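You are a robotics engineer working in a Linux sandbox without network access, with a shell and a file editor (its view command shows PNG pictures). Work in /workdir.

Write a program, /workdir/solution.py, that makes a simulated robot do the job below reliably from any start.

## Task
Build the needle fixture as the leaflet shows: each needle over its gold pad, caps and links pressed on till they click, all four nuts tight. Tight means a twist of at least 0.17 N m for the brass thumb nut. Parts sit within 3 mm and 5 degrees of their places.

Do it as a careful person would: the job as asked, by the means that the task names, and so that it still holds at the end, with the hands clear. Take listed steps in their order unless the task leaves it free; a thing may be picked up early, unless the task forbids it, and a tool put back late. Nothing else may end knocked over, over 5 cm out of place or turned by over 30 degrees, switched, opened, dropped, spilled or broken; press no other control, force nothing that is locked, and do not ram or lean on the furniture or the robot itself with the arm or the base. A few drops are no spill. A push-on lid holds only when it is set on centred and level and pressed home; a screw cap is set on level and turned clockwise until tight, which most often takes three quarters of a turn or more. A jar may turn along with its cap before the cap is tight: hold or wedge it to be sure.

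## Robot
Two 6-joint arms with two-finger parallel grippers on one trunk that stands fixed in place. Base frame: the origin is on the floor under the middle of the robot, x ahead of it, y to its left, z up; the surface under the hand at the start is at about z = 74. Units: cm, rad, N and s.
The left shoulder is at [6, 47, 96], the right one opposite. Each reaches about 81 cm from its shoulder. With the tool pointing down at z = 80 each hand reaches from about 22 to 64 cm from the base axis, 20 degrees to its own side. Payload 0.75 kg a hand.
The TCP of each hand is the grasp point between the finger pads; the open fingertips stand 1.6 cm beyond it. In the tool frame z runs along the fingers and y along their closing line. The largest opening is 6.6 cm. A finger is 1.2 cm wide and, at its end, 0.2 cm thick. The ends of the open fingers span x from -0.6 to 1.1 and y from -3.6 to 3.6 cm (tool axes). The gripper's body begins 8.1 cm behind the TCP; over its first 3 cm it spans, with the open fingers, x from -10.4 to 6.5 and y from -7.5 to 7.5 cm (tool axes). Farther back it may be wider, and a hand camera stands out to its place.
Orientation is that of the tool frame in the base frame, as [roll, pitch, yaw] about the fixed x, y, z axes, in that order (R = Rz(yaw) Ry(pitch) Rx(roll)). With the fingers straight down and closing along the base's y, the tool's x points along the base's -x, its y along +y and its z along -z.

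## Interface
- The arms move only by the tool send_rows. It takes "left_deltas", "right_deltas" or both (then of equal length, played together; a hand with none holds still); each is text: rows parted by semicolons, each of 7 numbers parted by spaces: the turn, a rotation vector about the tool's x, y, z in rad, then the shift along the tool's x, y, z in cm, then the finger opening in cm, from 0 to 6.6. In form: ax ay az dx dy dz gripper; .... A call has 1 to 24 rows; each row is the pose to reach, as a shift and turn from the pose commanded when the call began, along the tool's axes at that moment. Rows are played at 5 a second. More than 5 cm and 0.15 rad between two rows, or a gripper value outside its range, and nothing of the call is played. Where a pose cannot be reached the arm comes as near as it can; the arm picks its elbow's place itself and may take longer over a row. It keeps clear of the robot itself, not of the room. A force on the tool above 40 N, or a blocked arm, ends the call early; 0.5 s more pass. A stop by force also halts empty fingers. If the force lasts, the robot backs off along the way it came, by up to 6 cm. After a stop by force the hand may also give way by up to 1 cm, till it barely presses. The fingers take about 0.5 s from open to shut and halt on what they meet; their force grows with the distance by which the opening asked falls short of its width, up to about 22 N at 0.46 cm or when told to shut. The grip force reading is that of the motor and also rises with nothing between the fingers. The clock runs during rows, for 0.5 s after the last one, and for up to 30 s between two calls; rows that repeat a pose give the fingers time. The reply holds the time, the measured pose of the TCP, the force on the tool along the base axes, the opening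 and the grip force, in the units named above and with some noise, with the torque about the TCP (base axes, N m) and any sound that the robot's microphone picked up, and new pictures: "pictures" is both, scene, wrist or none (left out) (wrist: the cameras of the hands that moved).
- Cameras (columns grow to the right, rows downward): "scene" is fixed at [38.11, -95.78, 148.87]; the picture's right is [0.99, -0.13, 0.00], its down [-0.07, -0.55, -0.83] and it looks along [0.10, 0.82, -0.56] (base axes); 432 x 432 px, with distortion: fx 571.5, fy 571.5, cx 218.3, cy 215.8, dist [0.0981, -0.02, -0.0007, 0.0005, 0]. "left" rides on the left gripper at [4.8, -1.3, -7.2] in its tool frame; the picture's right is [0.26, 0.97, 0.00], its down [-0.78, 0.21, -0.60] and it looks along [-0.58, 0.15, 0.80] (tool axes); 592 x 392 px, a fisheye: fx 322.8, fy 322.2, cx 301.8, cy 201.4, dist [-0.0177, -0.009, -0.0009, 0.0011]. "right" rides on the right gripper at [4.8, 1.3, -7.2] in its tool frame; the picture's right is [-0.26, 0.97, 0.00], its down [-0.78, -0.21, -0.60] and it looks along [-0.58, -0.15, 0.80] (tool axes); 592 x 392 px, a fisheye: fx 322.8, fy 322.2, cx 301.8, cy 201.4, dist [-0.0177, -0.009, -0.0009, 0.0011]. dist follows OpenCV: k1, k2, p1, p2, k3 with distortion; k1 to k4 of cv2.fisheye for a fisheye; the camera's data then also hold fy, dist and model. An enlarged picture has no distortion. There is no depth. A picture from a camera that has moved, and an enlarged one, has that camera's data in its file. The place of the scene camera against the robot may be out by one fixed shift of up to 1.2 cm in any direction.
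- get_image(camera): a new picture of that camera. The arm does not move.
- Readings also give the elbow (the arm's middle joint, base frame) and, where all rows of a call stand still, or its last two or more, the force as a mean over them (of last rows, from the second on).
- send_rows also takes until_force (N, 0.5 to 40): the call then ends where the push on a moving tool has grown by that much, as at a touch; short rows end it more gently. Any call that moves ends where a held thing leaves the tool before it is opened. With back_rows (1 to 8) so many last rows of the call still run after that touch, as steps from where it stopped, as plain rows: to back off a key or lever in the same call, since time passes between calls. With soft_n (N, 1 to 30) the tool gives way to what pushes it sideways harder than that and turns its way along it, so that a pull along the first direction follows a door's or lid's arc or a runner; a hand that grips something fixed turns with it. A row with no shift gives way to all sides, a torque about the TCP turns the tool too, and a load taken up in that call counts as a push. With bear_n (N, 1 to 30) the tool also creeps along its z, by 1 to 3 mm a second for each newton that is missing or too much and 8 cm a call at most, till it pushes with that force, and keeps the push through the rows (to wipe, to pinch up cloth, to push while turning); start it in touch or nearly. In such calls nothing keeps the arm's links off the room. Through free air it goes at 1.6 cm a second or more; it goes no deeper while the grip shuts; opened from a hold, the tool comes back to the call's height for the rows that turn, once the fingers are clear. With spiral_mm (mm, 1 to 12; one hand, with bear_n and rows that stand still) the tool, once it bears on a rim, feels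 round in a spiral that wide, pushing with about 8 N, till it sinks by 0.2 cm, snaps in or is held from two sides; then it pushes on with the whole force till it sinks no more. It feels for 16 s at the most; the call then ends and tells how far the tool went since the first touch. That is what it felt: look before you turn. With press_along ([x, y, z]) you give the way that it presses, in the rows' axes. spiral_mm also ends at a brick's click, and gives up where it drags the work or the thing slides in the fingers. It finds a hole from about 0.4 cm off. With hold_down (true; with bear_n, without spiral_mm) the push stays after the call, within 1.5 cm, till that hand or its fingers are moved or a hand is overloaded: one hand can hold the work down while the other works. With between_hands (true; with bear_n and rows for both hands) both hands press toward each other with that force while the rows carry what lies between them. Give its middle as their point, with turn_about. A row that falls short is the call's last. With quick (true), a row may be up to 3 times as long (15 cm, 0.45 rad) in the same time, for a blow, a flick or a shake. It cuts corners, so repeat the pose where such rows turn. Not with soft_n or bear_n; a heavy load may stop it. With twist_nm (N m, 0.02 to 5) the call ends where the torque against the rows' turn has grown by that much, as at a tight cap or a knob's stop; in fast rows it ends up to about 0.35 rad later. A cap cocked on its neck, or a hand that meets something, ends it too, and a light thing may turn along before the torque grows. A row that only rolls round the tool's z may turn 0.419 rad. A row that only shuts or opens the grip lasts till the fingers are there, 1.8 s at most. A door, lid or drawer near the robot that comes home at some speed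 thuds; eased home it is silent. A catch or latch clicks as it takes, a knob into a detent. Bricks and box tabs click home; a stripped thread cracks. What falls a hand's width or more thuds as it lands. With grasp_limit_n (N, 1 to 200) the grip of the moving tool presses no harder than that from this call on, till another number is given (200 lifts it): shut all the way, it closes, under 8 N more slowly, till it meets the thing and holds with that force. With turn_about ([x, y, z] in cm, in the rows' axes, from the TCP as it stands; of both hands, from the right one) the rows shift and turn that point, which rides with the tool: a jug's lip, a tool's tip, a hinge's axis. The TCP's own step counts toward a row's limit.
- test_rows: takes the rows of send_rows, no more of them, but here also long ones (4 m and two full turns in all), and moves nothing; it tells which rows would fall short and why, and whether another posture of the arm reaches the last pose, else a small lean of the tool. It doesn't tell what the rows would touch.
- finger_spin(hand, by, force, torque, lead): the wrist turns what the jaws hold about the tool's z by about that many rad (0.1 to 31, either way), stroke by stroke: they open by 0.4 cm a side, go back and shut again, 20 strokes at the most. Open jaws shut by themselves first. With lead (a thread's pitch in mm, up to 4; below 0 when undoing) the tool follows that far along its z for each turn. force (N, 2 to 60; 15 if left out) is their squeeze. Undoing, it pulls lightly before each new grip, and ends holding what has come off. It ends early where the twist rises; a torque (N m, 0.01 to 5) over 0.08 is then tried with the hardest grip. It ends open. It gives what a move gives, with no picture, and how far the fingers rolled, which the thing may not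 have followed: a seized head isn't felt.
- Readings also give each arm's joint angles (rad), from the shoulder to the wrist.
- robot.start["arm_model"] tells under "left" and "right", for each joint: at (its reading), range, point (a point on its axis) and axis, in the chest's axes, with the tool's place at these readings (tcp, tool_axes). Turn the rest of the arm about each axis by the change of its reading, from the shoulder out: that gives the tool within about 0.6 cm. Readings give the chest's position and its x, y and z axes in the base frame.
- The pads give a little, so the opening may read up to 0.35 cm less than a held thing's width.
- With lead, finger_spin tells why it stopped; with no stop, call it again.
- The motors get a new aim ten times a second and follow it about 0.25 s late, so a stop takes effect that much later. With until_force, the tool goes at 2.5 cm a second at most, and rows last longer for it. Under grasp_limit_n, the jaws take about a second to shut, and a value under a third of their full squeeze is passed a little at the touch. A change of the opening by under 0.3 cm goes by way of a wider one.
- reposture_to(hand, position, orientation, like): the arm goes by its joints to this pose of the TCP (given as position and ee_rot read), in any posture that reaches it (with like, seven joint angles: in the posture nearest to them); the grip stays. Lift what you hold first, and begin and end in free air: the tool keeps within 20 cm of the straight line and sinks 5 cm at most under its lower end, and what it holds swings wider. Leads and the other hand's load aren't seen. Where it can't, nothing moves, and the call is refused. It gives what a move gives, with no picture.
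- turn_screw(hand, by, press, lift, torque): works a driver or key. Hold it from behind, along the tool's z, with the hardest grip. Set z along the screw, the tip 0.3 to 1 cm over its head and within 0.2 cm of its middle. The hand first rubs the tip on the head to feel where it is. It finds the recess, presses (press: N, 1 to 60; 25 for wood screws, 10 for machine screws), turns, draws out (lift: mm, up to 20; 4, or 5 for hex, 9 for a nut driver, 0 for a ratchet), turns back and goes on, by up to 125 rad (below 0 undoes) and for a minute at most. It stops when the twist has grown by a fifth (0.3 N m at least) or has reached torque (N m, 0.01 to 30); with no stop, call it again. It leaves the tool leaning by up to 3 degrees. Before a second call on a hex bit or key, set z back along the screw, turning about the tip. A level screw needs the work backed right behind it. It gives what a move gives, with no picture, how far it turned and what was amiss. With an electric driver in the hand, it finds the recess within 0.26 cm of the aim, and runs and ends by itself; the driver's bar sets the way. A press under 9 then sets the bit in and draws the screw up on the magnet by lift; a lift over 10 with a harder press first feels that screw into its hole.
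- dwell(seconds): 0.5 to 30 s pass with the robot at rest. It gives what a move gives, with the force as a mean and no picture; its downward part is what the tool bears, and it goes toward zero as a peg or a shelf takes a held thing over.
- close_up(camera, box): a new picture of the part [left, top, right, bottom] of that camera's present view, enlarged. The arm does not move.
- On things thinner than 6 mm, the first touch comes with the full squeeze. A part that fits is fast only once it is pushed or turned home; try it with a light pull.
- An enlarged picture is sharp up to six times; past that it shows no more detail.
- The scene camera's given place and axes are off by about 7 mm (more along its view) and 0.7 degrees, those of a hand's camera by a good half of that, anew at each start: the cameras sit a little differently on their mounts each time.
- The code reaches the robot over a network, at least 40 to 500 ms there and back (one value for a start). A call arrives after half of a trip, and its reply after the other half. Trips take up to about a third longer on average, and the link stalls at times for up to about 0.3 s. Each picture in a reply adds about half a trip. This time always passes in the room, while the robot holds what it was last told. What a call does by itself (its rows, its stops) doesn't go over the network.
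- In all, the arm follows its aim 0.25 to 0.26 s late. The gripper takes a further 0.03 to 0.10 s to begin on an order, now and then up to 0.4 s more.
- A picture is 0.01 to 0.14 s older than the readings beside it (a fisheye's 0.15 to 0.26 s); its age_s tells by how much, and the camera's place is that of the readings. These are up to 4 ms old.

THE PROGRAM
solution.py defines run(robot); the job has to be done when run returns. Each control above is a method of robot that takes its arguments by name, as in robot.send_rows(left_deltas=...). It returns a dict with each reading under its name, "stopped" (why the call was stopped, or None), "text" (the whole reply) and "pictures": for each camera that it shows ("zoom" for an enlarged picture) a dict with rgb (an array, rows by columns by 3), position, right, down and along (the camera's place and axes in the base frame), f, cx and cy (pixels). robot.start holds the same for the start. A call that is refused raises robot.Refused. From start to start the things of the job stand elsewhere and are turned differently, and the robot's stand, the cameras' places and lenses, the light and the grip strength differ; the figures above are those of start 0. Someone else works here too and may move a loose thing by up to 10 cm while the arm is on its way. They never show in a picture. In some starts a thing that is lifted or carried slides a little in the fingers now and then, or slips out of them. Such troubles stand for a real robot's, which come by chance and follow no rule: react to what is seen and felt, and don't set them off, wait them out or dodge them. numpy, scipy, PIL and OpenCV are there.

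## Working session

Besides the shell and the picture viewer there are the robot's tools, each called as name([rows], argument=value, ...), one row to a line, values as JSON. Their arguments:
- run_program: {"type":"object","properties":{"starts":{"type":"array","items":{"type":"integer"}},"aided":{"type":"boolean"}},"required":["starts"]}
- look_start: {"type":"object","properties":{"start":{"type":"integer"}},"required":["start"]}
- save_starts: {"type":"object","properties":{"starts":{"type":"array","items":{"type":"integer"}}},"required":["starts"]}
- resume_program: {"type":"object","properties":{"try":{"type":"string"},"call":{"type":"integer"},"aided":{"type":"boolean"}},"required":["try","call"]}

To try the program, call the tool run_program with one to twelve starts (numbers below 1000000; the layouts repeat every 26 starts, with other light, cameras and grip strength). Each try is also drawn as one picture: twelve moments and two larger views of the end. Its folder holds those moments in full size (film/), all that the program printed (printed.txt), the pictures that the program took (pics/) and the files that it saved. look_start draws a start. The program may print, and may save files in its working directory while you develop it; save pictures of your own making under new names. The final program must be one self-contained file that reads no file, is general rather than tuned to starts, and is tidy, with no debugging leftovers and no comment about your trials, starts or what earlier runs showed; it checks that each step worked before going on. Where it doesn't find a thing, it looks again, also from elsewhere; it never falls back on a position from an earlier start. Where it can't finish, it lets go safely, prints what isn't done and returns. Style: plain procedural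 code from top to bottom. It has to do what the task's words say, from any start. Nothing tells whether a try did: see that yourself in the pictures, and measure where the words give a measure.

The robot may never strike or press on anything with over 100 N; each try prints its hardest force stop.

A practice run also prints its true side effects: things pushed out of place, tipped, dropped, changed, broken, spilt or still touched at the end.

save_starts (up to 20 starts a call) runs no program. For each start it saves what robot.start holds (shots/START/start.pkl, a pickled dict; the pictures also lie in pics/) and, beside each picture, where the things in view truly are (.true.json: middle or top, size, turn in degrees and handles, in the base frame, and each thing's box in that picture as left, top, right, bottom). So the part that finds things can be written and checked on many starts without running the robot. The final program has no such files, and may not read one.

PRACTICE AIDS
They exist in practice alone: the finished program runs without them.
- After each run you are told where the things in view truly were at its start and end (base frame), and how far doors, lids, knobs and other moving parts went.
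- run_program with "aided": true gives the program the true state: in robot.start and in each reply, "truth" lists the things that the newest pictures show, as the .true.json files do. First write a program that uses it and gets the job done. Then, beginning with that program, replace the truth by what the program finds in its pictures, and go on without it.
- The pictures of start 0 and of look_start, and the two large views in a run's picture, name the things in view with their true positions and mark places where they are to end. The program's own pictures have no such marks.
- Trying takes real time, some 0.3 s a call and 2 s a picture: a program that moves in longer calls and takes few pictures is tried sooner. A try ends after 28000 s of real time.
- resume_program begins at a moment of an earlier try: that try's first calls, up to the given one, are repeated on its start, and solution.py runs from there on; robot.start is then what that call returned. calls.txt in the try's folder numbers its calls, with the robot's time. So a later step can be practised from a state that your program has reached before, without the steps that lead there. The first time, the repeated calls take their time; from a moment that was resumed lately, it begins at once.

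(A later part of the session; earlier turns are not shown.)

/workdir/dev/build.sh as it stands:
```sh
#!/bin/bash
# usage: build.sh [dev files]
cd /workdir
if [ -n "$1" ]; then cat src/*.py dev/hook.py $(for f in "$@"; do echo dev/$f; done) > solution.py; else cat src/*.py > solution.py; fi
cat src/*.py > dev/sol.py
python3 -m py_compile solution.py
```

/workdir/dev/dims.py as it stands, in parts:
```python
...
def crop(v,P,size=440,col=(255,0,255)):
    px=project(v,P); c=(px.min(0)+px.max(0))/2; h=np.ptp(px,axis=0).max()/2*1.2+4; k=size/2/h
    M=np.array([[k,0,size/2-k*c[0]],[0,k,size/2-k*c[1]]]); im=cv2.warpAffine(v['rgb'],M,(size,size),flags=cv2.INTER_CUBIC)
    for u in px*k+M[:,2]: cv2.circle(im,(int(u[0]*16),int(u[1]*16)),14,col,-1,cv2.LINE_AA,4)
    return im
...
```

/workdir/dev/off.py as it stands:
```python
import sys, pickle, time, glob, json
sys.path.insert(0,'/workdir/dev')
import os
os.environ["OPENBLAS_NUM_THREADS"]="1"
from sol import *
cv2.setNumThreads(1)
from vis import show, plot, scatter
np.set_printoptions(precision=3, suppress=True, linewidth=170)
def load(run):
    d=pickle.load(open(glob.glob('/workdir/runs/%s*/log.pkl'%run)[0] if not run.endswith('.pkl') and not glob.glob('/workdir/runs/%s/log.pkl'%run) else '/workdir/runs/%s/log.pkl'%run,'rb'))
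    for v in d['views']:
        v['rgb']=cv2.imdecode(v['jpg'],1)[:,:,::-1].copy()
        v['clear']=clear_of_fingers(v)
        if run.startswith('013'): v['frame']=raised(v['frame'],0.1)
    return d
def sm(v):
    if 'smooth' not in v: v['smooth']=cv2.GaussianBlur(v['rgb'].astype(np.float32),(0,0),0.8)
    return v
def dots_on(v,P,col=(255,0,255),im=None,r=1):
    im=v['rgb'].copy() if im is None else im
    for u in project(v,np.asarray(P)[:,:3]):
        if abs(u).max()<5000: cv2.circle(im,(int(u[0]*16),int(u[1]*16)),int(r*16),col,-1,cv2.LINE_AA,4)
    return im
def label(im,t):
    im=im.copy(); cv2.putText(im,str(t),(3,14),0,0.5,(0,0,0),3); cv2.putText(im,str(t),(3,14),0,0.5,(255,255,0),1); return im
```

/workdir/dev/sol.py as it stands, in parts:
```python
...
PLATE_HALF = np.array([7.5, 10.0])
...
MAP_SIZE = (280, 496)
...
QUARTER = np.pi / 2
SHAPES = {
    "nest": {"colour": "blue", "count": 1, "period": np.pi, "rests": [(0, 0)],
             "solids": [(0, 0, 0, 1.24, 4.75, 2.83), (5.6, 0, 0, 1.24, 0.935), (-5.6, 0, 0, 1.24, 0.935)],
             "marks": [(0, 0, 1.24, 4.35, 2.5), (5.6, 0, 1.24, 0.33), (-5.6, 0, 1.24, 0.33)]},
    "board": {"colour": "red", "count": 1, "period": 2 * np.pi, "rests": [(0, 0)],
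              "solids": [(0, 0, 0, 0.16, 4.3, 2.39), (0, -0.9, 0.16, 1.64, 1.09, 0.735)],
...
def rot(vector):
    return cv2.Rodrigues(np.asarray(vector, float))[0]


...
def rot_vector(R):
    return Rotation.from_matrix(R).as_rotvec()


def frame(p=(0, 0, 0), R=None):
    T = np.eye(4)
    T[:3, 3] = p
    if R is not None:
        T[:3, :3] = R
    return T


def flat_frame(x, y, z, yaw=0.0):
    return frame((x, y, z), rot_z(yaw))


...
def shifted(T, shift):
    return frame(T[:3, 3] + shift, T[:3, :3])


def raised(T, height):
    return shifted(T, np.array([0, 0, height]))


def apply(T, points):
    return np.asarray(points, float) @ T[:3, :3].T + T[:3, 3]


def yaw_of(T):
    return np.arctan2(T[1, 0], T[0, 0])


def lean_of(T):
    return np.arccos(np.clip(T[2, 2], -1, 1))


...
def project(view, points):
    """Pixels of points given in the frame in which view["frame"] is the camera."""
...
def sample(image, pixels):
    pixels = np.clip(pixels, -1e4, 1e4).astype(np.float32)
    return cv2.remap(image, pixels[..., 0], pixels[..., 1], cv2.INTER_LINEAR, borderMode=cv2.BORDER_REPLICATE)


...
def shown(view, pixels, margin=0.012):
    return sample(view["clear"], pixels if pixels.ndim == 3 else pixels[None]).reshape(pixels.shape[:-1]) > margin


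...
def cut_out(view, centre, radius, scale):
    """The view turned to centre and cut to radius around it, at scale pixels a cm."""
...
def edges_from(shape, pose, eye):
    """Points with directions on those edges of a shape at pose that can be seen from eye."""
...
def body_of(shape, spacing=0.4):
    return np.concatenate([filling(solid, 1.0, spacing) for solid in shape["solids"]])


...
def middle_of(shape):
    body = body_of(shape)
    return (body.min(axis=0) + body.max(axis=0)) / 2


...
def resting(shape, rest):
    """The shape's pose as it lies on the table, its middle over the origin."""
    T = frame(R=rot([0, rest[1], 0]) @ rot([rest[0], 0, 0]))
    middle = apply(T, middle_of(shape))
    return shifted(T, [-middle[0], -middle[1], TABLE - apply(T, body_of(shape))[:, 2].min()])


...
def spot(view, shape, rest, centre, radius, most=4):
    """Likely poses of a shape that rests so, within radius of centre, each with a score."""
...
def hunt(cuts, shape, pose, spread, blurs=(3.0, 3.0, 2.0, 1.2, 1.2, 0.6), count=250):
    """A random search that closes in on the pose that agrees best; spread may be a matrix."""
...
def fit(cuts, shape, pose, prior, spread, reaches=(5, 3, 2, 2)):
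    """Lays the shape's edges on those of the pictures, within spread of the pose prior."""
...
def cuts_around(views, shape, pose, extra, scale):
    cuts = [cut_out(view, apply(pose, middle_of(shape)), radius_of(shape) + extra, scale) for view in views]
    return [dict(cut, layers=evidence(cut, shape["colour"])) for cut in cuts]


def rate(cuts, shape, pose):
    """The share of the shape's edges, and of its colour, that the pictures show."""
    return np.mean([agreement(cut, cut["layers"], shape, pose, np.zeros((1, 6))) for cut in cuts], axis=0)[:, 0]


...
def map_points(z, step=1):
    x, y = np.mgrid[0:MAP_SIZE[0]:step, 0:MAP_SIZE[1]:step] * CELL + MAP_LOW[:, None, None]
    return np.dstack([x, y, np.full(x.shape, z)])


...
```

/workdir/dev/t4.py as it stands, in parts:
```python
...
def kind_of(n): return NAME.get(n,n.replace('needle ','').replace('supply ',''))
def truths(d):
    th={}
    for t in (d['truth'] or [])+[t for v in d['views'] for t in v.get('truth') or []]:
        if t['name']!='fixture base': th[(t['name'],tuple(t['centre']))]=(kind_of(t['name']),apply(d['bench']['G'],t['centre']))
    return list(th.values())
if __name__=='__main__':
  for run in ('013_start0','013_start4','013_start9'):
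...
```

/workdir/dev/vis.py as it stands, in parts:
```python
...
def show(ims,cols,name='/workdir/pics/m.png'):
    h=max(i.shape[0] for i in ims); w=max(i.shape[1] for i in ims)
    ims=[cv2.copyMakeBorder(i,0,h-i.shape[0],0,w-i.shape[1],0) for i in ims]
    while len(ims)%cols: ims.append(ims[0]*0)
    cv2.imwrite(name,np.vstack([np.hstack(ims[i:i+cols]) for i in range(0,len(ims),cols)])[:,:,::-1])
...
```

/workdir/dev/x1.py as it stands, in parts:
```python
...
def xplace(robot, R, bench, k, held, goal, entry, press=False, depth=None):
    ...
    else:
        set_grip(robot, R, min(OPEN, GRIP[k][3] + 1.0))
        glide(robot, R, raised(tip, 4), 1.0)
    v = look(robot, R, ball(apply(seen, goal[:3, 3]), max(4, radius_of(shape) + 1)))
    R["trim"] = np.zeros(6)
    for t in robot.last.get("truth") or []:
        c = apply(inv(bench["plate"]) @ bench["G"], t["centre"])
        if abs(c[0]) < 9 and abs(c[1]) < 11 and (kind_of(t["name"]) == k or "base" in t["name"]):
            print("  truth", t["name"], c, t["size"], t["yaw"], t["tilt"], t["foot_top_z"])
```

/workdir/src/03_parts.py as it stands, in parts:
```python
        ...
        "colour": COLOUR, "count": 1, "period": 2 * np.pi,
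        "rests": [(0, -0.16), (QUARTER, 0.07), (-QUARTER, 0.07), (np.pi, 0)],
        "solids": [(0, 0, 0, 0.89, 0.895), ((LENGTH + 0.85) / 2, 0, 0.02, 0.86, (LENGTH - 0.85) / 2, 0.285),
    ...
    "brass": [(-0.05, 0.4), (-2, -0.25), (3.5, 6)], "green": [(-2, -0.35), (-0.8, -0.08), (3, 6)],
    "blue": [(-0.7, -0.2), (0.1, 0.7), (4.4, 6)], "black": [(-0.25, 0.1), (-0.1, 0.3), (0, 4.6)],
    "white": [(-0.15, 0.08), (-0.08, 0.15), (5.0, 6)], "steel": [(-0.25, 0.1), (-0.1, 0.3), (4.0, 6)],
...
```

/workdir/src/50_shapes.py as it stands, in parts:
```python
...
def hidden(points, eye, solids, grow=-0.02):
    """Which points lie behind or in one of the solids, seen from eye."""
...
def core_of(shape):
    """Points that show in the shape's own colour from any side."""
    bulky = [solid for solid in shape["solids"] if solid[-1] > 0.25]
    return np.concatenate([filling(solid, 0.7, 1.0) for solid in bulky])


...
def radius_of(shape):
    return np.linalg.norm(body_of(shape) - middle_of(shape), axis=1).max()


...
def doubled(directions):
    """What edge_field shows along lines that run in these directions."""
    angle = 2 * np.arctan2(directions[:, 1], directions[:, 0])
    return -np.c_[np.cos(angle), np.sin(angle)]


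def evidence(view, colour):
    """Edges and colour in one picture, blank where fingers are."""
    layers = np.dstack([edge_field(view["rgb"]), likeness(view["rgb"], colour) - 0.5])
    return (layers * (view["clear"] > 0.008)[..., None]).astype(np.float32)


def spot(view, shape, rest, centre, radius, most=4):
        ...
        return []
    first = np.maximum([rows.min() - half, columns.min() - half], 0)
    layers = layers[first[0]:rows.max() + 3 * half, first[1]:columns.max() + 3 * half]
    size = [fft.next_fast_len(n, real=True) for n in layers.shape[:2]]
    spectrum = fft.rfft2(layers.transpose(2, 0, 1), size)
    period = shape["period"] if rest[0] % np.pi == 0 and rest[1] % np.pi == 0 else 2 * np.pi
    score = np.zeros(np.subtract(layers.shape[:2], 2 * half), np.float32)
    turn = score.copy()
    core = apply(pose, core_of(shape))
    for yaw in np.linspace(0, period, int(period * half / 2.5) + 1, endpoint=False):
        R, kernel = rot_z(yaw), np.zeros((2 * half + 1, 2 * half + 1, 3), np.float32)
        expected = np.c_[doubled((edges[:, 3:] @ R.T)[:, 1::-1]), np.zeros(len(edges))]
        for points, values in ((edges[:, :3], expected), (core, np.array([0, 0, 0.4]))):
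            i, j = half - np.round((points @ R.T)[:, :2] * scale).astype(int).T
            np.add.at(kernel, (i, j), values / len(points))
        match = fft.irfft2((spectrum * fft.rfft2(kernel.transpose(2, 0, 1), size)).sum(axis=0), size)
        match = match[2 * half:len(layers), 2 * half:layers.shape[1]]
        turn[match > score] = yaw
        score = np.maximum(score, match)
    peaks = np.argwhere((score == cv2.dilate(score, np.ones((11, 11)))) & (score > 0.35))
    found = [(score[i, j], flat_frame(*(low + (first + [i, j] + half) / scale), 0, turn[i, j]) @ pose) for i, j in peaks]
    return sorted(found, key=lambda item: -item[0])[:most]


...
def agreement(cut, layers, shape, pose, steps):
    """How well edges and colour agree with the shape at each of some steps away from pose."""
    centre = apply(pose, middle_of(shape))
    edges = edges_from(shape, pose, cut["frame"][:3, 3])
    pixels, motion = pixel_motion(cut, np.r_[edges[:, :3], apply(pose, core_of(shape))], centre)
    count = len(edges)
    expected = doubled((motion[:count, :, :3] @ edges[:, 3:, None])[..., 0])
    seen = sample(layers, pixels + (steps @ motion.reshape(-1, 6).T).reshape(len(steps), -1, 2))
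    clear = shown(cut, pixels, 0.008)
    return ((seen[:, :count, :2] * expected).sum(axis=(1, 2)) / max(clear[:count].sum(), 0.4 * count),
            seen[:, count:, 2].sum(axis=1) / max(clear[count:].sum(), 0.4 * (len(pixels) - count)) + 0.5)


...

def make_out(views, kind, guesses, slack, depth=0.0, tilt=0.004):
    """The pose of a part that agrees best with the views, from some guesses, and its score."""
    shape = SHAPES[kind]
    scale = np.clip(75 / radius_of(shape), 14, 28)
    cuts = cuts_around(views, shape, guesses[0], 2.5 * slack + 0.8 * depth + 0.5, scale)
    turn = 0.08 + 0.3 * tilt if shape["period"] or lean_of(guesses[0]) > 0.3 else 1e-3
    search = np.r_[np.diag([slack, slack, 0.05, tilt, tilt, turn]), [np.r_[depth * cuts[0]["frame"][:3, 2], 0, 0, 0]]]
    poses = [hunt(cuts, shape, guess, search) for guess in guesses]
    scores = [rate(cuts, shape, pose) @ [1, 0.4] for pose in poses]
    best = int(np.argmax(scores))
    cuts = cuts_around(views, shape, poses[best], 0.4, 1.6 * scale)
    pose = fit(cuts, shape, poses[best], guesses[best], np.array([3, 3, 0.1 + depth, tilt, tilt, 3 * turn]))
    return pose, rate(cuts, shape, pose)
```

```bash
cd /workdir; for s in 17 43; do cat runs/017_start$s/printed.txt | grep -v "in hand\|settle\|at grip\|  up \|shut\|dots\|  off" | sed 's/tip \[[^]]*\]//; s/F \[[^]]*\]//' | cut -c1-260 | head -42; done
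```

```text
nut seen [0.739 1.   ] [ 0.03   0.038 -0.021]
   down [0.079 0.002 1.511]  w 2.23 ff 23.3  M [-0.07  0.36 -0.01] None | 
  held [-0.39  -0.01   0.258]
  axis off [0.031 0.002 1.765]
  stroke 2.75 q5 2.75 72.2 [ 0.054 -0.029  1.721]  w 2.23 ff 23.1  M [-0.05  0.3   0.03] None | 
      truth [55.7, -23.8, 79.9] 3.0 0 [78.9, 80.9]
  stroke 5.49 q5 2.74 84.8 [ 0.023 -0.041  1.531]  w 2.29 ff 23.7  M [-0.13  0.1   0.03] None | 
  stroke 5.50 q5 2.75 96.3 [-0.247 -0.282  1.279]  w 2.26 ff 24.0  M [-0.05  0.14  0.04] None | 
  stroke 5.49 q5 2.73 106.1 [-0.082 -0.095  1.333]  w 2.29 ff 24.1  M [-0.08  0.09  0.07] None | 
      truth [55.5, -23.9, 79.7] 142.0 0 [78.7, 80.7]
  stroke 5.50 q5 2.74 117.1 [-0.154 -0.176  1.191]  w 2.22 ff 24.1  M [ 0.04 -0.11  0.02] None | 
  stroke 5.49 q5 2.73 127.4 [-0.104 -0.099  1.262]  w 2.29 ff 23.9  M [ 0.   -0.09  0.08] None | 
  stroke 5.50 q5 2.75 138.5 [-0.104 -0.063  1.143]  w 2.26 ff 23.7  M [-0.06  0.17  0.03] None | 
      truth [55.5, -23.9, 79.4] -83.0 0 [78.4, 80.4]
  stroke 5.50 q5 -0.56 147.2 [-0.236 -0.186  1.155]  w 2.25 ff 23.7  M [-0.04  0.05 -0.23] stopped in row 7 (right hand): the torque grew by the amount asked; the commanded pose is now the measured one | stopped in row 7 (right hand): the torque grew by the am
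      truth [55.5, -23.9, 79.4] 160.0 0 [78.4, 80.4]
  spin 158.6 [-0.336 -0.316  1.136]  w 3.61 ff 0.0  M [-0.16  0.18  0.04] the twist at the wrist rose to the torque asked for | fingers rolled: 0.209 / strokes: 2 / stopped: the twist at the wrist rose to the torque asked for
      truth [55.5, -23.9, 79.4] 160.0 0 [78.4, 80.4]
      truth [55.6, -23.9, 79.4] 161.0 0 [78.4, 80.4]
  truth fixture base [ 0.  -0.2  1.4] [20.0, 15.0, 5.1] -91.0 0 [74.0, 79.1]
  truth brass thumb nut [ 5.1 -7.4  4.3] [2.4, 2.4, 2.0] 161.0 0 [78.4, 80.4]
nut seen [0.74 1.  ] [ 0.046  0.037 -0.01 ]
   down [0.076 0.037 1.513]  w 2.31 ff 23.6  M [-0.08  0.2   0.02] None | 
  held [-0.395  0.001  0.348]
  axis off [0.023 0.027 1.855]
  spin {'lead': 1.0} 257.8 [-0.258 -0.205 -0.194]  w 1.78 ff 12.4  M [ 0.02 -0.23  0.05] the arm has no room for the strokes | fingers rolled: 2.67 / strokes: 5 / stopped: the arm has no room for the strokes
      truth [55.4, -24.1, 79.4] 160.0 0 [78.4, 80.4]
      truth [55.5, -19.3, 80.0] -37.0 0 [79.0, 81.0]
      truth [55.2, -24.2, 79.4] 159.0 0 [78.4, 80.4]
      truth [55.4, -19.4, 79.9] 157.0 0 [78.9, 80.9]
  spin {'lead': 1.0, 'force': 8} 355.2 [-1.35   0.007 -1.283]  w 6.48 ff 0.0  M [ 0.3  -0.28  0.02] the force on the tool changed by as much as was asked; the commanded pose is now the measured one | stopped: the force on the tool changed by as much as was ask
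      truth [56.1, -25.3, 79.4] 155.0 0 [78.4, 80.4]
      truth [56.6, -20.5, 79.9] 156.0 0 [78.9, 80.9]
  truth fixture base [ 1.2 -1.1  1.4] [20.0, 15.0, 5.1] -96.0 0 [74.0, 79.1]
  truth brass thumb nut [ 5.6 -8.8  4.3] [2.4, 2.4, 2.0] 155.0 0 [78.4, 80.4]
  truth brass thumb nut [ 6.1 -4.   4.8] [2.4, 2.4, 2.0] 156.0 0 [78.9, 80.9]
{'reposture_to': [4.0, 7.0, 9.0], 'send_rows': [74.0, 191.0, 2943.0], 'get_image': [1.0, 2.0, 0.0], 'close_up': [29.0, 65.0, 0.0], 'finger_spin': [5.0, 182.0, 1263.0]} cpu 18
nut seen [0.774 1.   ] [-0.018  0.002 -0.002]
   down [-0.083 -0.098  1.496]  w 2.25 ff 31.9  M [-0.11  0.36  0.01] None | 
  held [-0.21  -0.008  0.253]
  axis off [ 0.033 -0.043  1.731]
  stroke 2.74 q5 2.75 68.5 [-0.132 -0.21   1.671]  w 2.25 ff 32.3  M [ 0.08 -0.13  0.01] None | 
      truth [55.6, -23.8, 79.9] 5.0 0 [78.9, 80.9]
  stroke 5.49 q5 2.75 79.6 [-0.071 -0.095  0.959]  w 2.09 ff 32.9  M [0.06 0.13 0.02] None | 
  stroke 5.49 q5 2.75 89.6 [-0.056 -0.081  0.866]  w 2.05 ff 32.9  M [0.04 0.32 0.04] None | 
  stroke 5.50 q5 2.75 99.5 [-0.103 -0.108  0.787]  w 2.10 ff 33.4  M [0.02 0.33 0.  ] None | 
      truth [55.6, -23.8, 79.7] 141.0 0 [78.7, 80.7]
  stroke 5.49 q5 2.74 109.8 [-0.098 -0.11   0.713]  w 2.05 ff 32.8  M [ 0.16 -0.06  0.01] None | 
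  stroke 5.50 q5 2.74 119.7 [-0.148 -0.168  0.549]  w 2.08 ff 33.4  M [ 0.29 -0.14  0.01] None | 
  stroke 5.50 q5 2.75 129.6 [-0.164 -0.14   0.428]  w 2.03 ff 32.7  M [ 0.2  -0.06  0.01] None | 
      truth [55.6, -23.8, 79.4] -82.0 0 [78.4, 80.4]
  stroke 5.50 q5 -0.78 138.2 [-0.114 -0.019  0.519]  w 2.09 ff 33.0  M [-0.09 -0.49 -0.13] stopped in row 7 (right hand): the torque grew by the amount asked; the commanded pose is now the measured one | stopped in row 7 (right hand): the torque grew by the am
      truth [55.6, -23.8, 79.4] 179.0 0 [78.4, 80.4]
  spin 151.6 [-0.326 -0.239  0.338]  w 3.38 ff 0.0  M [ 0.09 -0.2  -0.05] the twist at the wrist rose to the torque asked for | fingers rolled: 0.541 / strokes: 2 / stopped: the twist at the wrist rose to the torque asked for
      truth [55.5, -23.9, 79.4] 167.0 0 [78.4, 80.4]
  spin 176.7 [-0.186 -0.978  0.262]  w 5.34 ff 0.1  M [ 0.09 -0.16 -0.05] the twist at the wrist rose to the torque asked for | fingers rolled: 1.763 / strokes: 2 / stopped: the twist at the wrist rose to the torque asked for
      truth [55.4, -23.9, 79.4] 161.0 0 [78.4, 80.4]
  truth fixture base [-0.2 -0.1  1.4] [20.0, 15.0, 5.1] -91.0 0 [74.0, 79.1]
  truth brass thumb nut [ 4.9 -7.4  4.3] [2.4, 2.4, 2.0] 161.0 0 [78.4, 80.4]
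nut seen [0.776 1.   ] [0.031 0.011 0.016]
   down [0.058 0.047 1.546]  w 2.28 ff 32.6  M [-0.06  0.25  0.03] None | 
   down [0.064 0.053 1.547]  w 2.28 ff 32.2  M [-0.11  0.3   0.06] None | 
  held [-0.134 -0.002  0.284]
  axis off [0.275 0.139 1.839]
  spin {'lead': 1.0} 249.4 [ 0.017 -0.022  1.571]  w 2.35 ff 13.1  M [-0.18  0.21  0.04] the arm has no room for the strokes | fingers rolled: 2.67 / strokes: 5 / stopped: the arm has no room for the strokes
      truth [55.1, -24.1, 79.4] 160.0 0 [78.4, 80.4]
      truth [55.3, -19.3, 80.0] -42.0 0 [79.0, 81.0]
  spin {} 275.8 [-0.004 -0.104  1.481]  w 2.28 ff 13.0  M [-0.12  0.21  0.11] the arm has no room for the strokes | fingers rolled: 0.087 / strokes: 3 / stopped: the arm has no room for the strokes
      truth [55.1, -24.1, 79.4] 160.0 0 [78.4, 80.4]
      truth [55.3, -19.3, 80.0] -48.0 0 [79.0, 81.0]
  spin {'lead': 1.0, 'force': 8} 337.4 [0.534 0.512 0.852]  w 6.54 ff 0.0  M [ 0.13 -0.19 -0.02] None | fingers rolled: 3.142 / strokes: 3
      truth [55.1, -24.1, 79.4] 160.0 0 [78.4, 80.4]
      truth [55.3, -19.4, 79.9] 134.0 0 [78.9, 80.9]
  truth fixture base [-0.3 -0.2  1.4] [20.0, 15.0, 5.1] -92.0 0 [74.0, 79.1]
  truth brass thumb nut [ 4.6 -7.6  4.3] [2.4, 2.4, 2.0] 160.0 0 [78.4, 80.4]
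  truth brass thumb nut [ 4.8 -2.9  4.8] [2.4, 2.4, 2.0] 134.0 0 [78.9, 80.9]
{'reposture_to': [4.0, 7.0, 9.0], 'send_rows': [73.0, 180.0, 2817.0], 'get_image': [1.0, 2.0, 0.0], 'close_up': [29.0, 66.0, 0.0], 'finger_spin': [5.0, 166.0, 1191.0]} cpu 18
```

```bash
cd /workdir; cat > dev/s2.py <<'EOF'
from off import *
ims=[]
for run in ('014_start13','014_start2'):
    d=load(run); P=d['bench']['plate']
    mos=np.zeros(MAP_SIZE+(3,),np.uint8); best=np.zeros(MAP_SIZE)
    for v in d['views']:
        if v['tag']=='survey':
            pts=map_points(74); px=project(v,pts.reshape(-1,3)).reshape(MAP_SIZE+(2,)); w=shown(v,px)/(1+np.linalg.norm(pts[...,:2]-v['frame'][:2,3]-[3,0],axis=2))*(3 if v['rgb'].shape[0]==592 else 1)
            m=w>best; mos[m]=sample(v['rgb'],px)[m]; best[m]=w[m]
    for s in (47,-47):
        r=np.linalg.norm(pts[...,:2]-[6,s],axis=2); mos[abs(r-57)<0.15]=(255,0,255)
    mos[(abs(pts[...,0]%10)<0.1)&(abs(pts[...,1]%10)<0.6)|(abs(pts[...,0]%10)<0.6)&(abs(pts[...,1]%10)<0.1)]=(255,255,0)
    ims.append(cv2.resize(mos[::-1,::-1],None,fx=1.4,fy=1.4))
f=[cv2.imread('/workdir/runs/015_start17/film/%s.png'%n)[:,:,::-1] for n in ('04_84s','09_225s')]
print(f[0].shape)
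f=np.hstack([cv2.resize(i,(694,694),interpolation=cv2.INTER_CUBIC)[:480] for i in f])
cv2.imwrite('/workdir/pics/m.png',np.vstack([np.hstack(ims),f])[:,:,::-1])
EOF
python3 dev/s2.py
```

```text
(400, 640, 3)
```

View /workdir/pics/m.png

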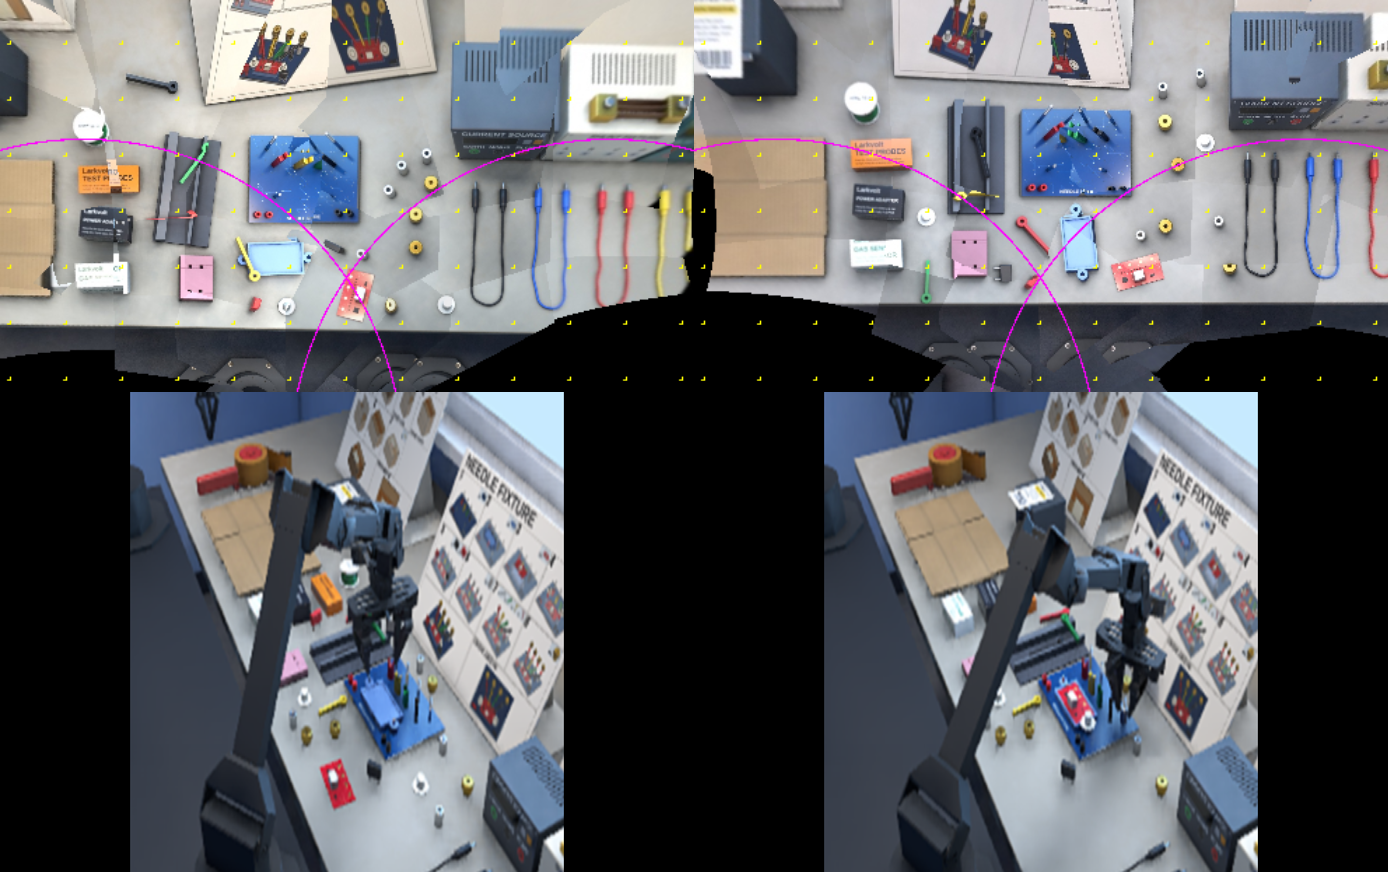

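```bash
cd /workdir; cat > dev/t7.py <<'EOF'
from t4 import *
from dims import crop
def rolled(shape, pose, angle):
    m=middle_of(shape)*[1,0,0]+[0,0,0.44]
    return pose @ frame(m) @ frame(R=rot([angle,0,0])) @ frame(-m)
def turned_over(views, kind, guess):
    shape=SHAPES[kind]
    cuts=cuts_around(views,shape,guess,3.0,12)
    ray=cuts[0]["frame"][:3,2]
    search=np.r_[np.diag([0.35,0.35,0.5,0.2,0.2,0.08])]
    starts=[raised(rolled(shape,guess,a),h) for a in (0,QUARTER) for h in (0,1.0,2.0)]
    poses=[hunt(cuts,shape,T,search) for T in starts]
    pose=max(poses,key=lambda T: rate(cuts,shape,T)@[1,0.4])
    cuts=cuts_around(views,shape,pose,1.6,22)
    out=[]
    for a in np.arange(8)*np.pi/4:
        T=rolled(shape,pose,a)
        R=T[:3,:3]
        root=np.r_[np.diag([0.12,0.12,0.12,0.02,0.02,0.02]),[np.r_[0,0,0,0.25*R[:,0]]]]
        T=hunt(cuts,shape,T,root,blurs=(3.0,2.0,1.2,0.6))
        T=fit(cuts,shape,T,T,np.array([1,1,1,.3,.3,.3]))
        needle=dict(shape,solids=shape["solids"],marks=[])
        out.append((rate(cuts,shape,T),T))
    return out,cuts
if __name__=='__main__':
  ims=[]
  for run in sys.argv[1:]:
    d=load(run); G=d['bench']['G']
    names=sorted({v['tag'] for v in d['views'] if 'thing' in v})
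    for n in names:
        vs=[v for v in d['views'] if v['tag']==n and 'thing' in v]; t=vs[0]['thing']; k=kind_of(n); sh=SHAPES[k]
        c=apply(G,t['centre']); t0=time.time()
        cands=[x for r in sh['rests'][:2] for x in spot(vs[0],sh,r,c,3,most=1)]
        if not cands: print(run,n,'none'); continue
        s,T=max(cands,key=lambda a:a[0]); m=apply(T,middle_of(sh))
        g=flat_frame(m[0],m[1],0,yaw_of(T))@resting(sh,sh['rests'][0])
        out,cuts=turned_over(vs,k,g)
        out.sort(key=lambda a:-a[0]@[1,0.4]); sc,T=out[0]
        b=apply(T,body_of(sh))
        others=[o for o in out if np.linalg.norm(rot_vector(o[1][:3,:3].T@T[:3,:3]))>0.5]
        print(run[4:],k,len(vs),'spot %.2f'%s,sc,'next %.2f/%.0f'%(others[0][0][0],np.degrees(lean_of(others[0][1]))),'tilt %.0f/%d'%(np.degrees(lean_of(T)),t['tilt']),'yaw %.0f/%.0f'%(np.degrees(yaw_of(T)),t['yaw']),'z %.2f %.2f'%(b[:,2].min(),b[:,2].max()),t['foot_top_z'],'%.1fs'%(time.time()-t0))
        if t['tilt']>15 or sc[0]<0.6:
            for v in vs: ims.append(label(crop(v,edges_from(sh,T,v['frame'][:3,3])[:,:3],230),run[4:]+k))
  show(ims,6)
EOF
dev/build.sh; python3 dev/t7.py 014_start2 014_start5 014_start7 014_start8 014_start13 014_start17
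```

```text
start2 black arm 2 spot 0.81 [0.459 0.569] next 0.43/92 tilt 88/39 yaw -180/-69 z 73.92 75.72 [73.4, 77.7] 1.8s
start2 green arm 2 spot 0.98 [0.892 0.968] next 0.80/172 tilt 8/10 yaw -2/87 z 73.97 76.05 [72.7, 76.2] 1.7s
start2 red arm 2 spot 1.01 [0.875 0.993] next 0.83/171 tilt 9/9 yaw -141/-51 z 74.05 76.26 [72.7, 76.2] 1.8s
start2 yellow arm 2 spot 1.01 [0.887 0.976] next 0.78/176 tilt 4/0 yaw -90/0 z 74.90 77.07 [74.9, 77.0] 1.7s
start5 black arm 2 spot 0.78 [0.385 0.61 ] next 0.38/105 tilt 75/27 yaw 179/-4 z 74.67 76.60 [72.9, 78.9] 1.8s
start5 green arm 2 spot 1.00 [0.839 1.   ] next 0.76/180 tilt 0/0 yaw -143/-52 z 74.99 77.04 [74.9, 77.0] 1.7s
start5 red arm 2 spot 0.99 [0.899 0.947] next 0.82/172 tilt 8/9 yaw -11/80 z 73.97 76.09 [72.7, 76.2] 1.7s
start5 yellow arm 2 spot 0.98 [0.911 0.976] next 0.81/177 tilt 3/0 yaw -91/0 z 74.92 77.02 [74.9, 77.0] 1.6s
start7 black arm 2 spot 0.74 [0.405 0.389] next 0.34/71 tilt 89/0 yaw -1/0 z 72.79 76.33 [74.9, 77.0] 1.8s
start7 green arm 1 spot 0.87 [0.742 1.   ] next 0.73/99 tilt 81/90 yaw 100/95 z 71.93 77.46 [73.4, 75.9] 1.0s
start7 red arm 1 spot 0.98 [0.877 1.   ] next 0.81/171 tilt 9/9 yaw 101/-168 z 73.92 76.06 [72.7, 76.2] 1.0s
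start7 yellow arm 1 spot 0.91 [0.855 0.952] next 0.78/171 tilt 9/10 yaw -170/-79 z 74.09 76.18 [72.7, 76.2] 1.0s
start8 black arm 2 spot 0.84 [0.491 0.755] next 0.48/92 tilt 88/0 yaw -1/0 z 73.08 75.15 [74.9, 77.0] 1.7s
start8 green arm 2 spot 0.97 [0.826 0.998] next 0.74/155 tilt 25/25 yaw -101/-9 z 74.51 78.66 [73.3, 78.7] 1.6s
start8 red arm 1 spot 1.01 [0.876 1.   ] next 0.79/174 tilt 7/9 yaw -153/-63 z 73.75 75.83 [72.7, 76.2] 1.0s
start8 yellow arm 2 spot 0.89 [0.809 0.988] next 0.74/98 tilt 82/80 yaw -107/30 z 73.99 76.58 [73.6, 77.2] 1.6s
start13 black arm 1 spot 0.86 [0.829 0.824] next 0.77/173 tilt 8/9 yaw 82/173 z 73.95 76.03 [72.7, 76.2] 1.0s
start13 green arm 2 spot 1.01 [0.803 0.988] next 0.74/174 tilt 6/8 yaw 143/-127 z 74.45 77.08 [74.4, 77.2] 1.7s
start13 red arm 2 spot 0.98 [0.893 1.   ] next 0.81/180 tilt 0/0 yaw 93/-176 z 74.87 76.98 [74.9, 77.0] 1.8s
start13 yellow arm 2 spot 1.00 [0.85  0.725] next 0.77/179 tilt 1/0 yaw 25/115 z 74.10 76.18 [74.0, 76.2] 1.8s
start17 black arm 1 spot 0.94 [0.803 0.998] next 0.79/63 tilt 116/90 yaw 168/172 z 69.48 73.94 [73.9, 76.4] 1.1s
start17 green arm 2 spot 0.99 [0.87 1.  ] next 0.75/180 tilt 1/0 yaw -91/-1 z 75.01 77.07 [74.9, 77.0] 1.8s
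start17 red arm 1 spot 1.00 [0.886 1.   ] next 0.84/173 tilt 8/9 yaw -175/-85 z 73.86 75.94 [72.7, 76.2] 1.1s
start17 yellow arm 2 spot 0.91 [0.859 1.   ] next 0.80/170 tilt 10/10 yaw -168/-78 z 73.99 76.15 [72.7, 76.2] 1.9s
```

```bash
cd /workdir; cat > dev/s3.py <<'EOF'
from t4 import *
ims=[]
for run in ('014_start2','014_start5','014_start7','014_start8'):
    d=load(run)
    for v in d['views']:
        if 'black' in v['tag'] and 'thing' in v:
            c=apply(d['bench']['G'],v['thing']['centre'])
            im=cut_out(v,c,5.5,30)['rgb']; ims.append(label(np.clip(im*1.8,0,255).astype(np.uint8),run))
show(ims,4)
EOF
python3 dev/s3.py
```

```text
(no output)
```

View /workdir/pics/m.png

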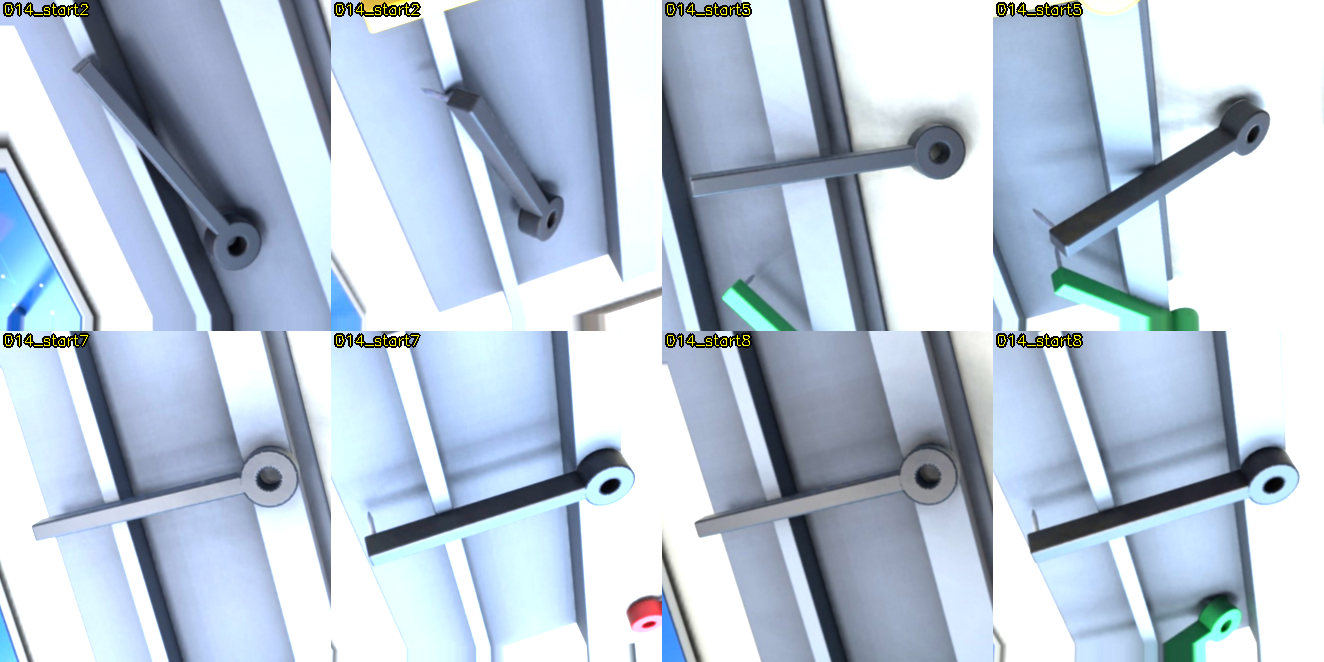

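```bash
cd /workdir; python3 - <<'EOF'
s=open('src/50_shapes.py').read()
s=s.replace('''    return -np.c_[np.cos(angle), np.sin(angle)]
''','''    return -np.c_[np.cos(angle), np.sin(angle)]


def balanced(expected):
    """Weights that add up to 1 and keep edges of one direction from outvoting the rest."""
    weights = np.exp(6 * (expected @ expected.T - 1)).sum(axis=1) ** -0.7
    return weights / weights.sum()
''')
s=s.replace('''    core = apply(pose, core_of(shape))
    for yaw''','''    core, weights = apply(pose, core_of(shape)), balanced(doubled(edges[:, 3:]))
    for yaw''')
s=s.replace('''        for points, values in ((edges[:, :3], expected), (core, np.array([0, 0, 0.4]))):
            i, j = half - np.round((points @ R.T)[:, :2] * scale).astype(int).T
            np.add.at(kernel, (i, j), values / len(points))''','''        for points, values in ((edges[:, :3], expected * weights[:, None]), (core, np.array([0, 0, 0.3 / len(core)]))):
            i, j = half - np.round((points @ R.T)[:, :2] * scale).astype(int).T
            np.add.at(kernel, (i, j), values)''')
s=s.replace('''    return ((seen[:, :count, :2] * expected).sum(axis=(1, 2)) / max(clear[:count].sum(), 0.4 * count),
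''','''    weights = balanced(expected)
    return ((seen[:, :count, :2] * expected).sum(axis=2) @ weights / max(clear[:count] @ weights, cut.get("least", 0.8)),
''')
s=s.replace("(score > 0.35)","(score > 0.3)")
s=s[:s.index('def make_out(')]+'''def rolled(pose, angle):
    """A needle arm's pose turned about its bar."""
    return pose @ frame((0, 0, 0.44), rot([angle, 0, 0])) @ frame((0, 0, -0.44))


def best_of(cuts, shape, poses):
    return max(poses, key=lambda pose: rate(cuts, shape, pose) @ [1, 0.3])


def make_out(views, kind, guesses, slack, depth=0.05, tilt=0.004):
    """The pose of a part that agrees best with the views, from some guesses, and its edge and colour shares."""
    shape = SHAPES[kind]
    scale = np.clip(75 / radius_of(shape), 14, 28)
    cuts = cuts_around(views, shape, guesses[0], 2.5 * slack + depth + 1.0, scale)
    turn = 0.08 if shape["period"] or lean_of(guesses[0]) > 0.3 else 1e-3
    rough = best_of(cuts, shape, [hunt(cuts, shape, guess, np.array([slack, slack, depth, tilt, tilt, turn])) for guess in guesses])
    cuts = cuts_around(views, shape, rough, 0.4, 1.6 * scale)
    pose = fit(cuts, shape, rough, rough, np.array([3, 3, 0.05 + depth, tilt, tilt, 3 * turn]))
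    return pose, rate(cuts, shape, pose)


def make_out_arm(views, kind, guess, rolls):
    """The same for a needle arm, which may lie at any height and slant and on any side."""
    shape = SHAPES[kind]
    middle = apply(guess, middle_of(shape))
    back = (views[0]["frame"][:3, 3] - middle) / (views[0]["frame"][2, 3] - middle[2])
    cuts = cuts_around(views, shape, guess, 3.0, 11)
    search = np.r_[np.diag([0.3, 0.3, 0.1, 0.2, 0.2, 0.08]), [np.r_[0.5 * back, 0, 0, 0]]]
    rough = best_of(cuts, shape, [hunt(cuts, shape, shifted(guess, height * back), search) for height in (-0.2, 0.8, 1.8)])
    cuts = cuts_around(views, shape, rough, 1.6, 22)
    poses = []
    for angle in np.linspace(0, 2 * np.pi, rolls, endpoint=False):
        search = np.r_[np.diag([0.12, 0.12, 0.12, 0.03, 0.03, 0.02]), [np.r_[0, 0, 0, 0.25 * rough[:3, 0]]]]
        pose = hunt(cuts, shape, rolled(rough, angle), search, (3.0, 2.0, 1.2, 0.6))
        poses.append(fit(cuts, shape, pose, pose, np.array([1, 1, 1, 0.3, 0.3, 0.3])))
    pose = best_of(cuts, shape, poses)
    return pose, rate(cuts, shape, pose)
'''
open('src/50_shapes.py','w').write(s)
p=open('src/03_parts.py').read()
p=p.replace('"black": [(-0.25, 0.1), (-0.1, 0.3), (0, 4.6)]','"black": [(-0.25, 0.1), (-0.1, 0.3), (0, 4.7)]')
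p=p.replace('"rests": [(0, -0.16), (QUARTER, 0.07), (-QUARTER, 0.07), (np.pi, 0)]','"rests": [(0, -0.16), (QUARTER, 0.07), (0, -0.55)]')
open('src/03_parts.py','w').write(p)
EOF
cat > src/57_stock.py <<'EOF'


# ---------------------------------------------------------------- the loose parts

def place_of(part):
    return apply(part["pose"], middle_of(SHAPES[part["kind"]]))


def box_round(centre, radius):
    return np.asarray(centre) + radius * np.r_[np.eye(3), -np.eye(3)]


def over_plate(plate, points, extra=0.0):
    return (np.abs(apply(inv(plate), points)[..., :2]) < PLATE_HALF + extra).all(axis=-1)


def views_of(views, centre, radius, most=2):
    """The views that show the most of a ball, the nearest to straight above it first."""
    def fault(view):
        way = view["frame"][:3, 3] - centre
        return 3 * (1 - shown(view, project(view, box_round(centre, radius))).mean()) - way[2] / np.linalg.norm(way)
    return [view for view in sorted(views, key=fault)[:most] if fault(view) < 0.2]


def merit(shares):
    edges, colour = shares
    return edges - 0.8 * max(0.0, 0.55 - colour)


def take_stock(bench, views, kinds, fallen=False):
    """Adds what the views show of these kinds to the bench's finds; fallen parts may lie anyhow and anywhere."""
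    for kind in kinds:
        shape, tried = SHAPES[kind], []
        rests = shape["rests"] if fallen or "arm" in kind else shape["rests"][:1]
        found = [(score, pose, view) for view in views for rest in rests
                 for score, pose in spot(view, shape, rest, view["target"], 11, 3 + shape["count"])]
        for score, pose, view in sorted(found, key=lambda item: -item[0]):
            centre = apply(pose, middle_of(shape))
            on_base = over_plate(bench["plate"], centre)
            if (score < 0.42 or len(tried) > 2 * shape["count"] + 3 or (on_base and not fallen)
                    or any(np.linalg.norm(centre[:2] - other[:2]) < 0.5 * radius_of(shape) + 0.5 for other in tried)):
                continue
            tried.append(centre)
            chosen = [view] + views_of([other for other in views if other is not view], centre, 0.8 * radius_of(shape), 1)
            if "arm" in kind:
                pose, shares = make_out_arm(chosen, kind, pose, 1)
            else:
                pose, shares = make_out(chosen, kind, [pose], 0.25, 0.6 if on_base else 0.05)
            if merit(shares) > 0.45 and len(chosen) > 1:
                bench["finds"].append({"kind": kind, "pose": pose, "merit": merit(shares)})
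            elif merit(shares) > 0.55:
                bench["finds"].append({"kind": kind, "pose": pose, "merit": merit(shares) - 0.1})


def loose_parts(bench):
    """The finds that are believed: the best ones, no two in one place, and no more of a kind than are left."""
    parts = []
    for find in sorted(bench["finds"], key=lambda item: -item["merit"]):
        shape = SHAPES[find["kind"]]
        taken = sum(part["kind"] == find["kind"] for part in parts + bench["fitted"])
        core = apply(find["pose"], core_of(shape))
        if taken < shape["count"] and not any(covered(core, part) > 0.5 for part in parts + bench["fitted"]):
            parts.append(find)
    return parts


def covered(points, part):
    """The share of the points that lie in a part, or nearly."""
    return hidden(apply(inv(part["pose"]), points), apply(inv(part["pose"]), points) + 1e-6, SHAPES[part["kind"]]["solids"], 0.3).mean()
EOF
cat > dev/t8.py <<'EOF'
from t4 import *
from dims import crop
ims=[]
for run in sys.argv[1:]:
    d=load(run); th=truths(d); t0=time.time()
    views=[v for v in d['views'] if 'target' in v]
    b=dict(plate=d['bench']['plate'],finds=[],fitted=[])
    take_stock(b,views,SHAPES); L=loose_parts(b)
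    print(run,len(views),'%.0fs'%(time.time()-t0),len(L))
    def dist(f): return min([np.linalg.norm((place_of(f)-p)[:2]) for kk,p in th if kk==f['kind']] or [-1])
    print('   ',' '.join('%s:%.2f%s'%(f['kind'].replace(' ','_'),f['merit'],'' if 0<=dist(f)<0.9 else '[%.1f]'%dist(f)) for f in L))
    rest=[f for f in b['finds'] if not any(f is p for p in L)]
    print('    rest',' '.join('%s:%.2f(%.0f,%.0f)%s'%(f['kind'].replace(' ','_'),f['merit'],*place_of(f)[:2],'T' if 0<=dist(f)<1.5 else '') for f in sorted(rest,key=lambda f:-f['merit'])[:9]))
    for f in L:
        if not 0<=dist(f)<0.9:
            v=views_of(views,place_of(f),1,1)[0]
            ims.append(label(crop(v,edges_from(SHAPES[f['kind']],f['pose'],v['frame'][:3,3])[:,:3],130),f['kind']))
show(ims,10)
EOF
dev/build.sh; python3 dev/t8.py 014_start2 014_start5 014_start7 014_start8 014_start13 014_start17
```

```text
014_start2 13 53s 17
    board:0.89 pillar:0.89 pillar:0.87 yellow_arm:0.81 nut:0.77 pillar:0.77 nut:0.77[13.7] nut:0.77 cap:0.77 pillar:0.76 red_arm:0.76 cap:0.73 nut:0.72 nest:0.71 green_arm:0.69 red_link:0.64[-1.0] black_arm:0.62
    rest yellow_arm:0.60(55,16) yellow_arm:0.55(38,-37) black_arm:0.48(54,16) yellow_arm:0.47(61,-23) yellow_arm:0.45(60,-27)
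014_start5 13 53s 18
    board:0.93 red_arm:0.86 pillar:0.84 yellow_arm:0.83 nest:0.80 pillar:0.79 cap:0.79 pillar:0.75 green_arm:0.72 nut:0.72 black_arm:0.66 nut:0.62 cap:0.60 nut:0.60[4.6] nut:0.59 black_link:0.58[-1.0] pillar:0.56 red_link:0.56[-1.0]
    rest red_arm:0.62(41,29) black_arm:0.54(59,20) black_arm:0.53(50,20) red_arm:0.52(37,27) yellow_arm:0.49(66,-19) yellow_arm:0.48(68,-14)
014_start7 13 50s 17
    pillar:0.83 pillar:0.82 red_arm:0.79 pillar:0.77 nut:0.74 nut:0.74 red_link:0.74[-1.0] nut:0.74 nut:0.73 pillar:0.73 yellow_arm:0.72 cap:0.70 black_link:0.69[-1.0] nest:0.68 cap:0.66 black_arm:0.55[5.7] board:0.55
    rest pillar:0.69(32,-21)T yellow_arm:0.55(53,27) pillar:0.53(53,19) red_arm:0.51(70,21) black_arm:0.51(56,19) yellow_arm:0.48(73,-27)
014_start8 13 56s 18
    pillar:0.88 nut:0.80 nut:0.78 nut:0.78[6.2] pillar:0.77 pillar:0.77 nut:0.77 cap:0.76 pillar:0.75 cap:0.72 red_arm:0.72 green_arm:0.70 board:0.70 nest:0.68 red_link:0.67[-1.0] yellow_arm:0.63 black_link:0.58[-1.0] black_arm:0.50[4.7]
    rest green_arm:0.54(65,19)
014_start13 13 56s 18
    board:0.85 pillar:0.84 yellow_arm:0.83 pillar:0.81 pillar:0.80 pillar:0.79 green_arm:0.78 red_arm:0.77 nut:0.75[6.3] black_arm:0.75 nut:0.74 cap:0.73 nut:0.72 cap:0.69 nut:0.65 black_link:0.63[-1.0] red_link:0.61[-1.0] nest:0.52
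    rest nut:0.69(43,-12)T yellow_arm:0.65(46,-10) green_arm:0.62(62,28) yellow_arm:0.60(38,14) black_arm:0.56(53,27) red_arm:0.54(53,27) yellow_arm:0.52(57,-13) red_arm:0.48(45,28)
014_start17 13 53s 17
    board:0.89 pillar:0.85 pillar:0.84 cap:0.81 green_arm:0.80 pillar:0.79 red_arm:0.79 yellow_arm:0.77 nut:0.75 cap:0.75 pillar:0.74 nut:0.74 nut:0.73 nest:0.73 red_link:0.69[-1.0] black_link:0.67[-1.0] black_arm:0.50[7.3]
    rest yellow_arm:0.57(42,-14) red_arm:0.48(31,-26) green_arm:0.47(59,3)
```

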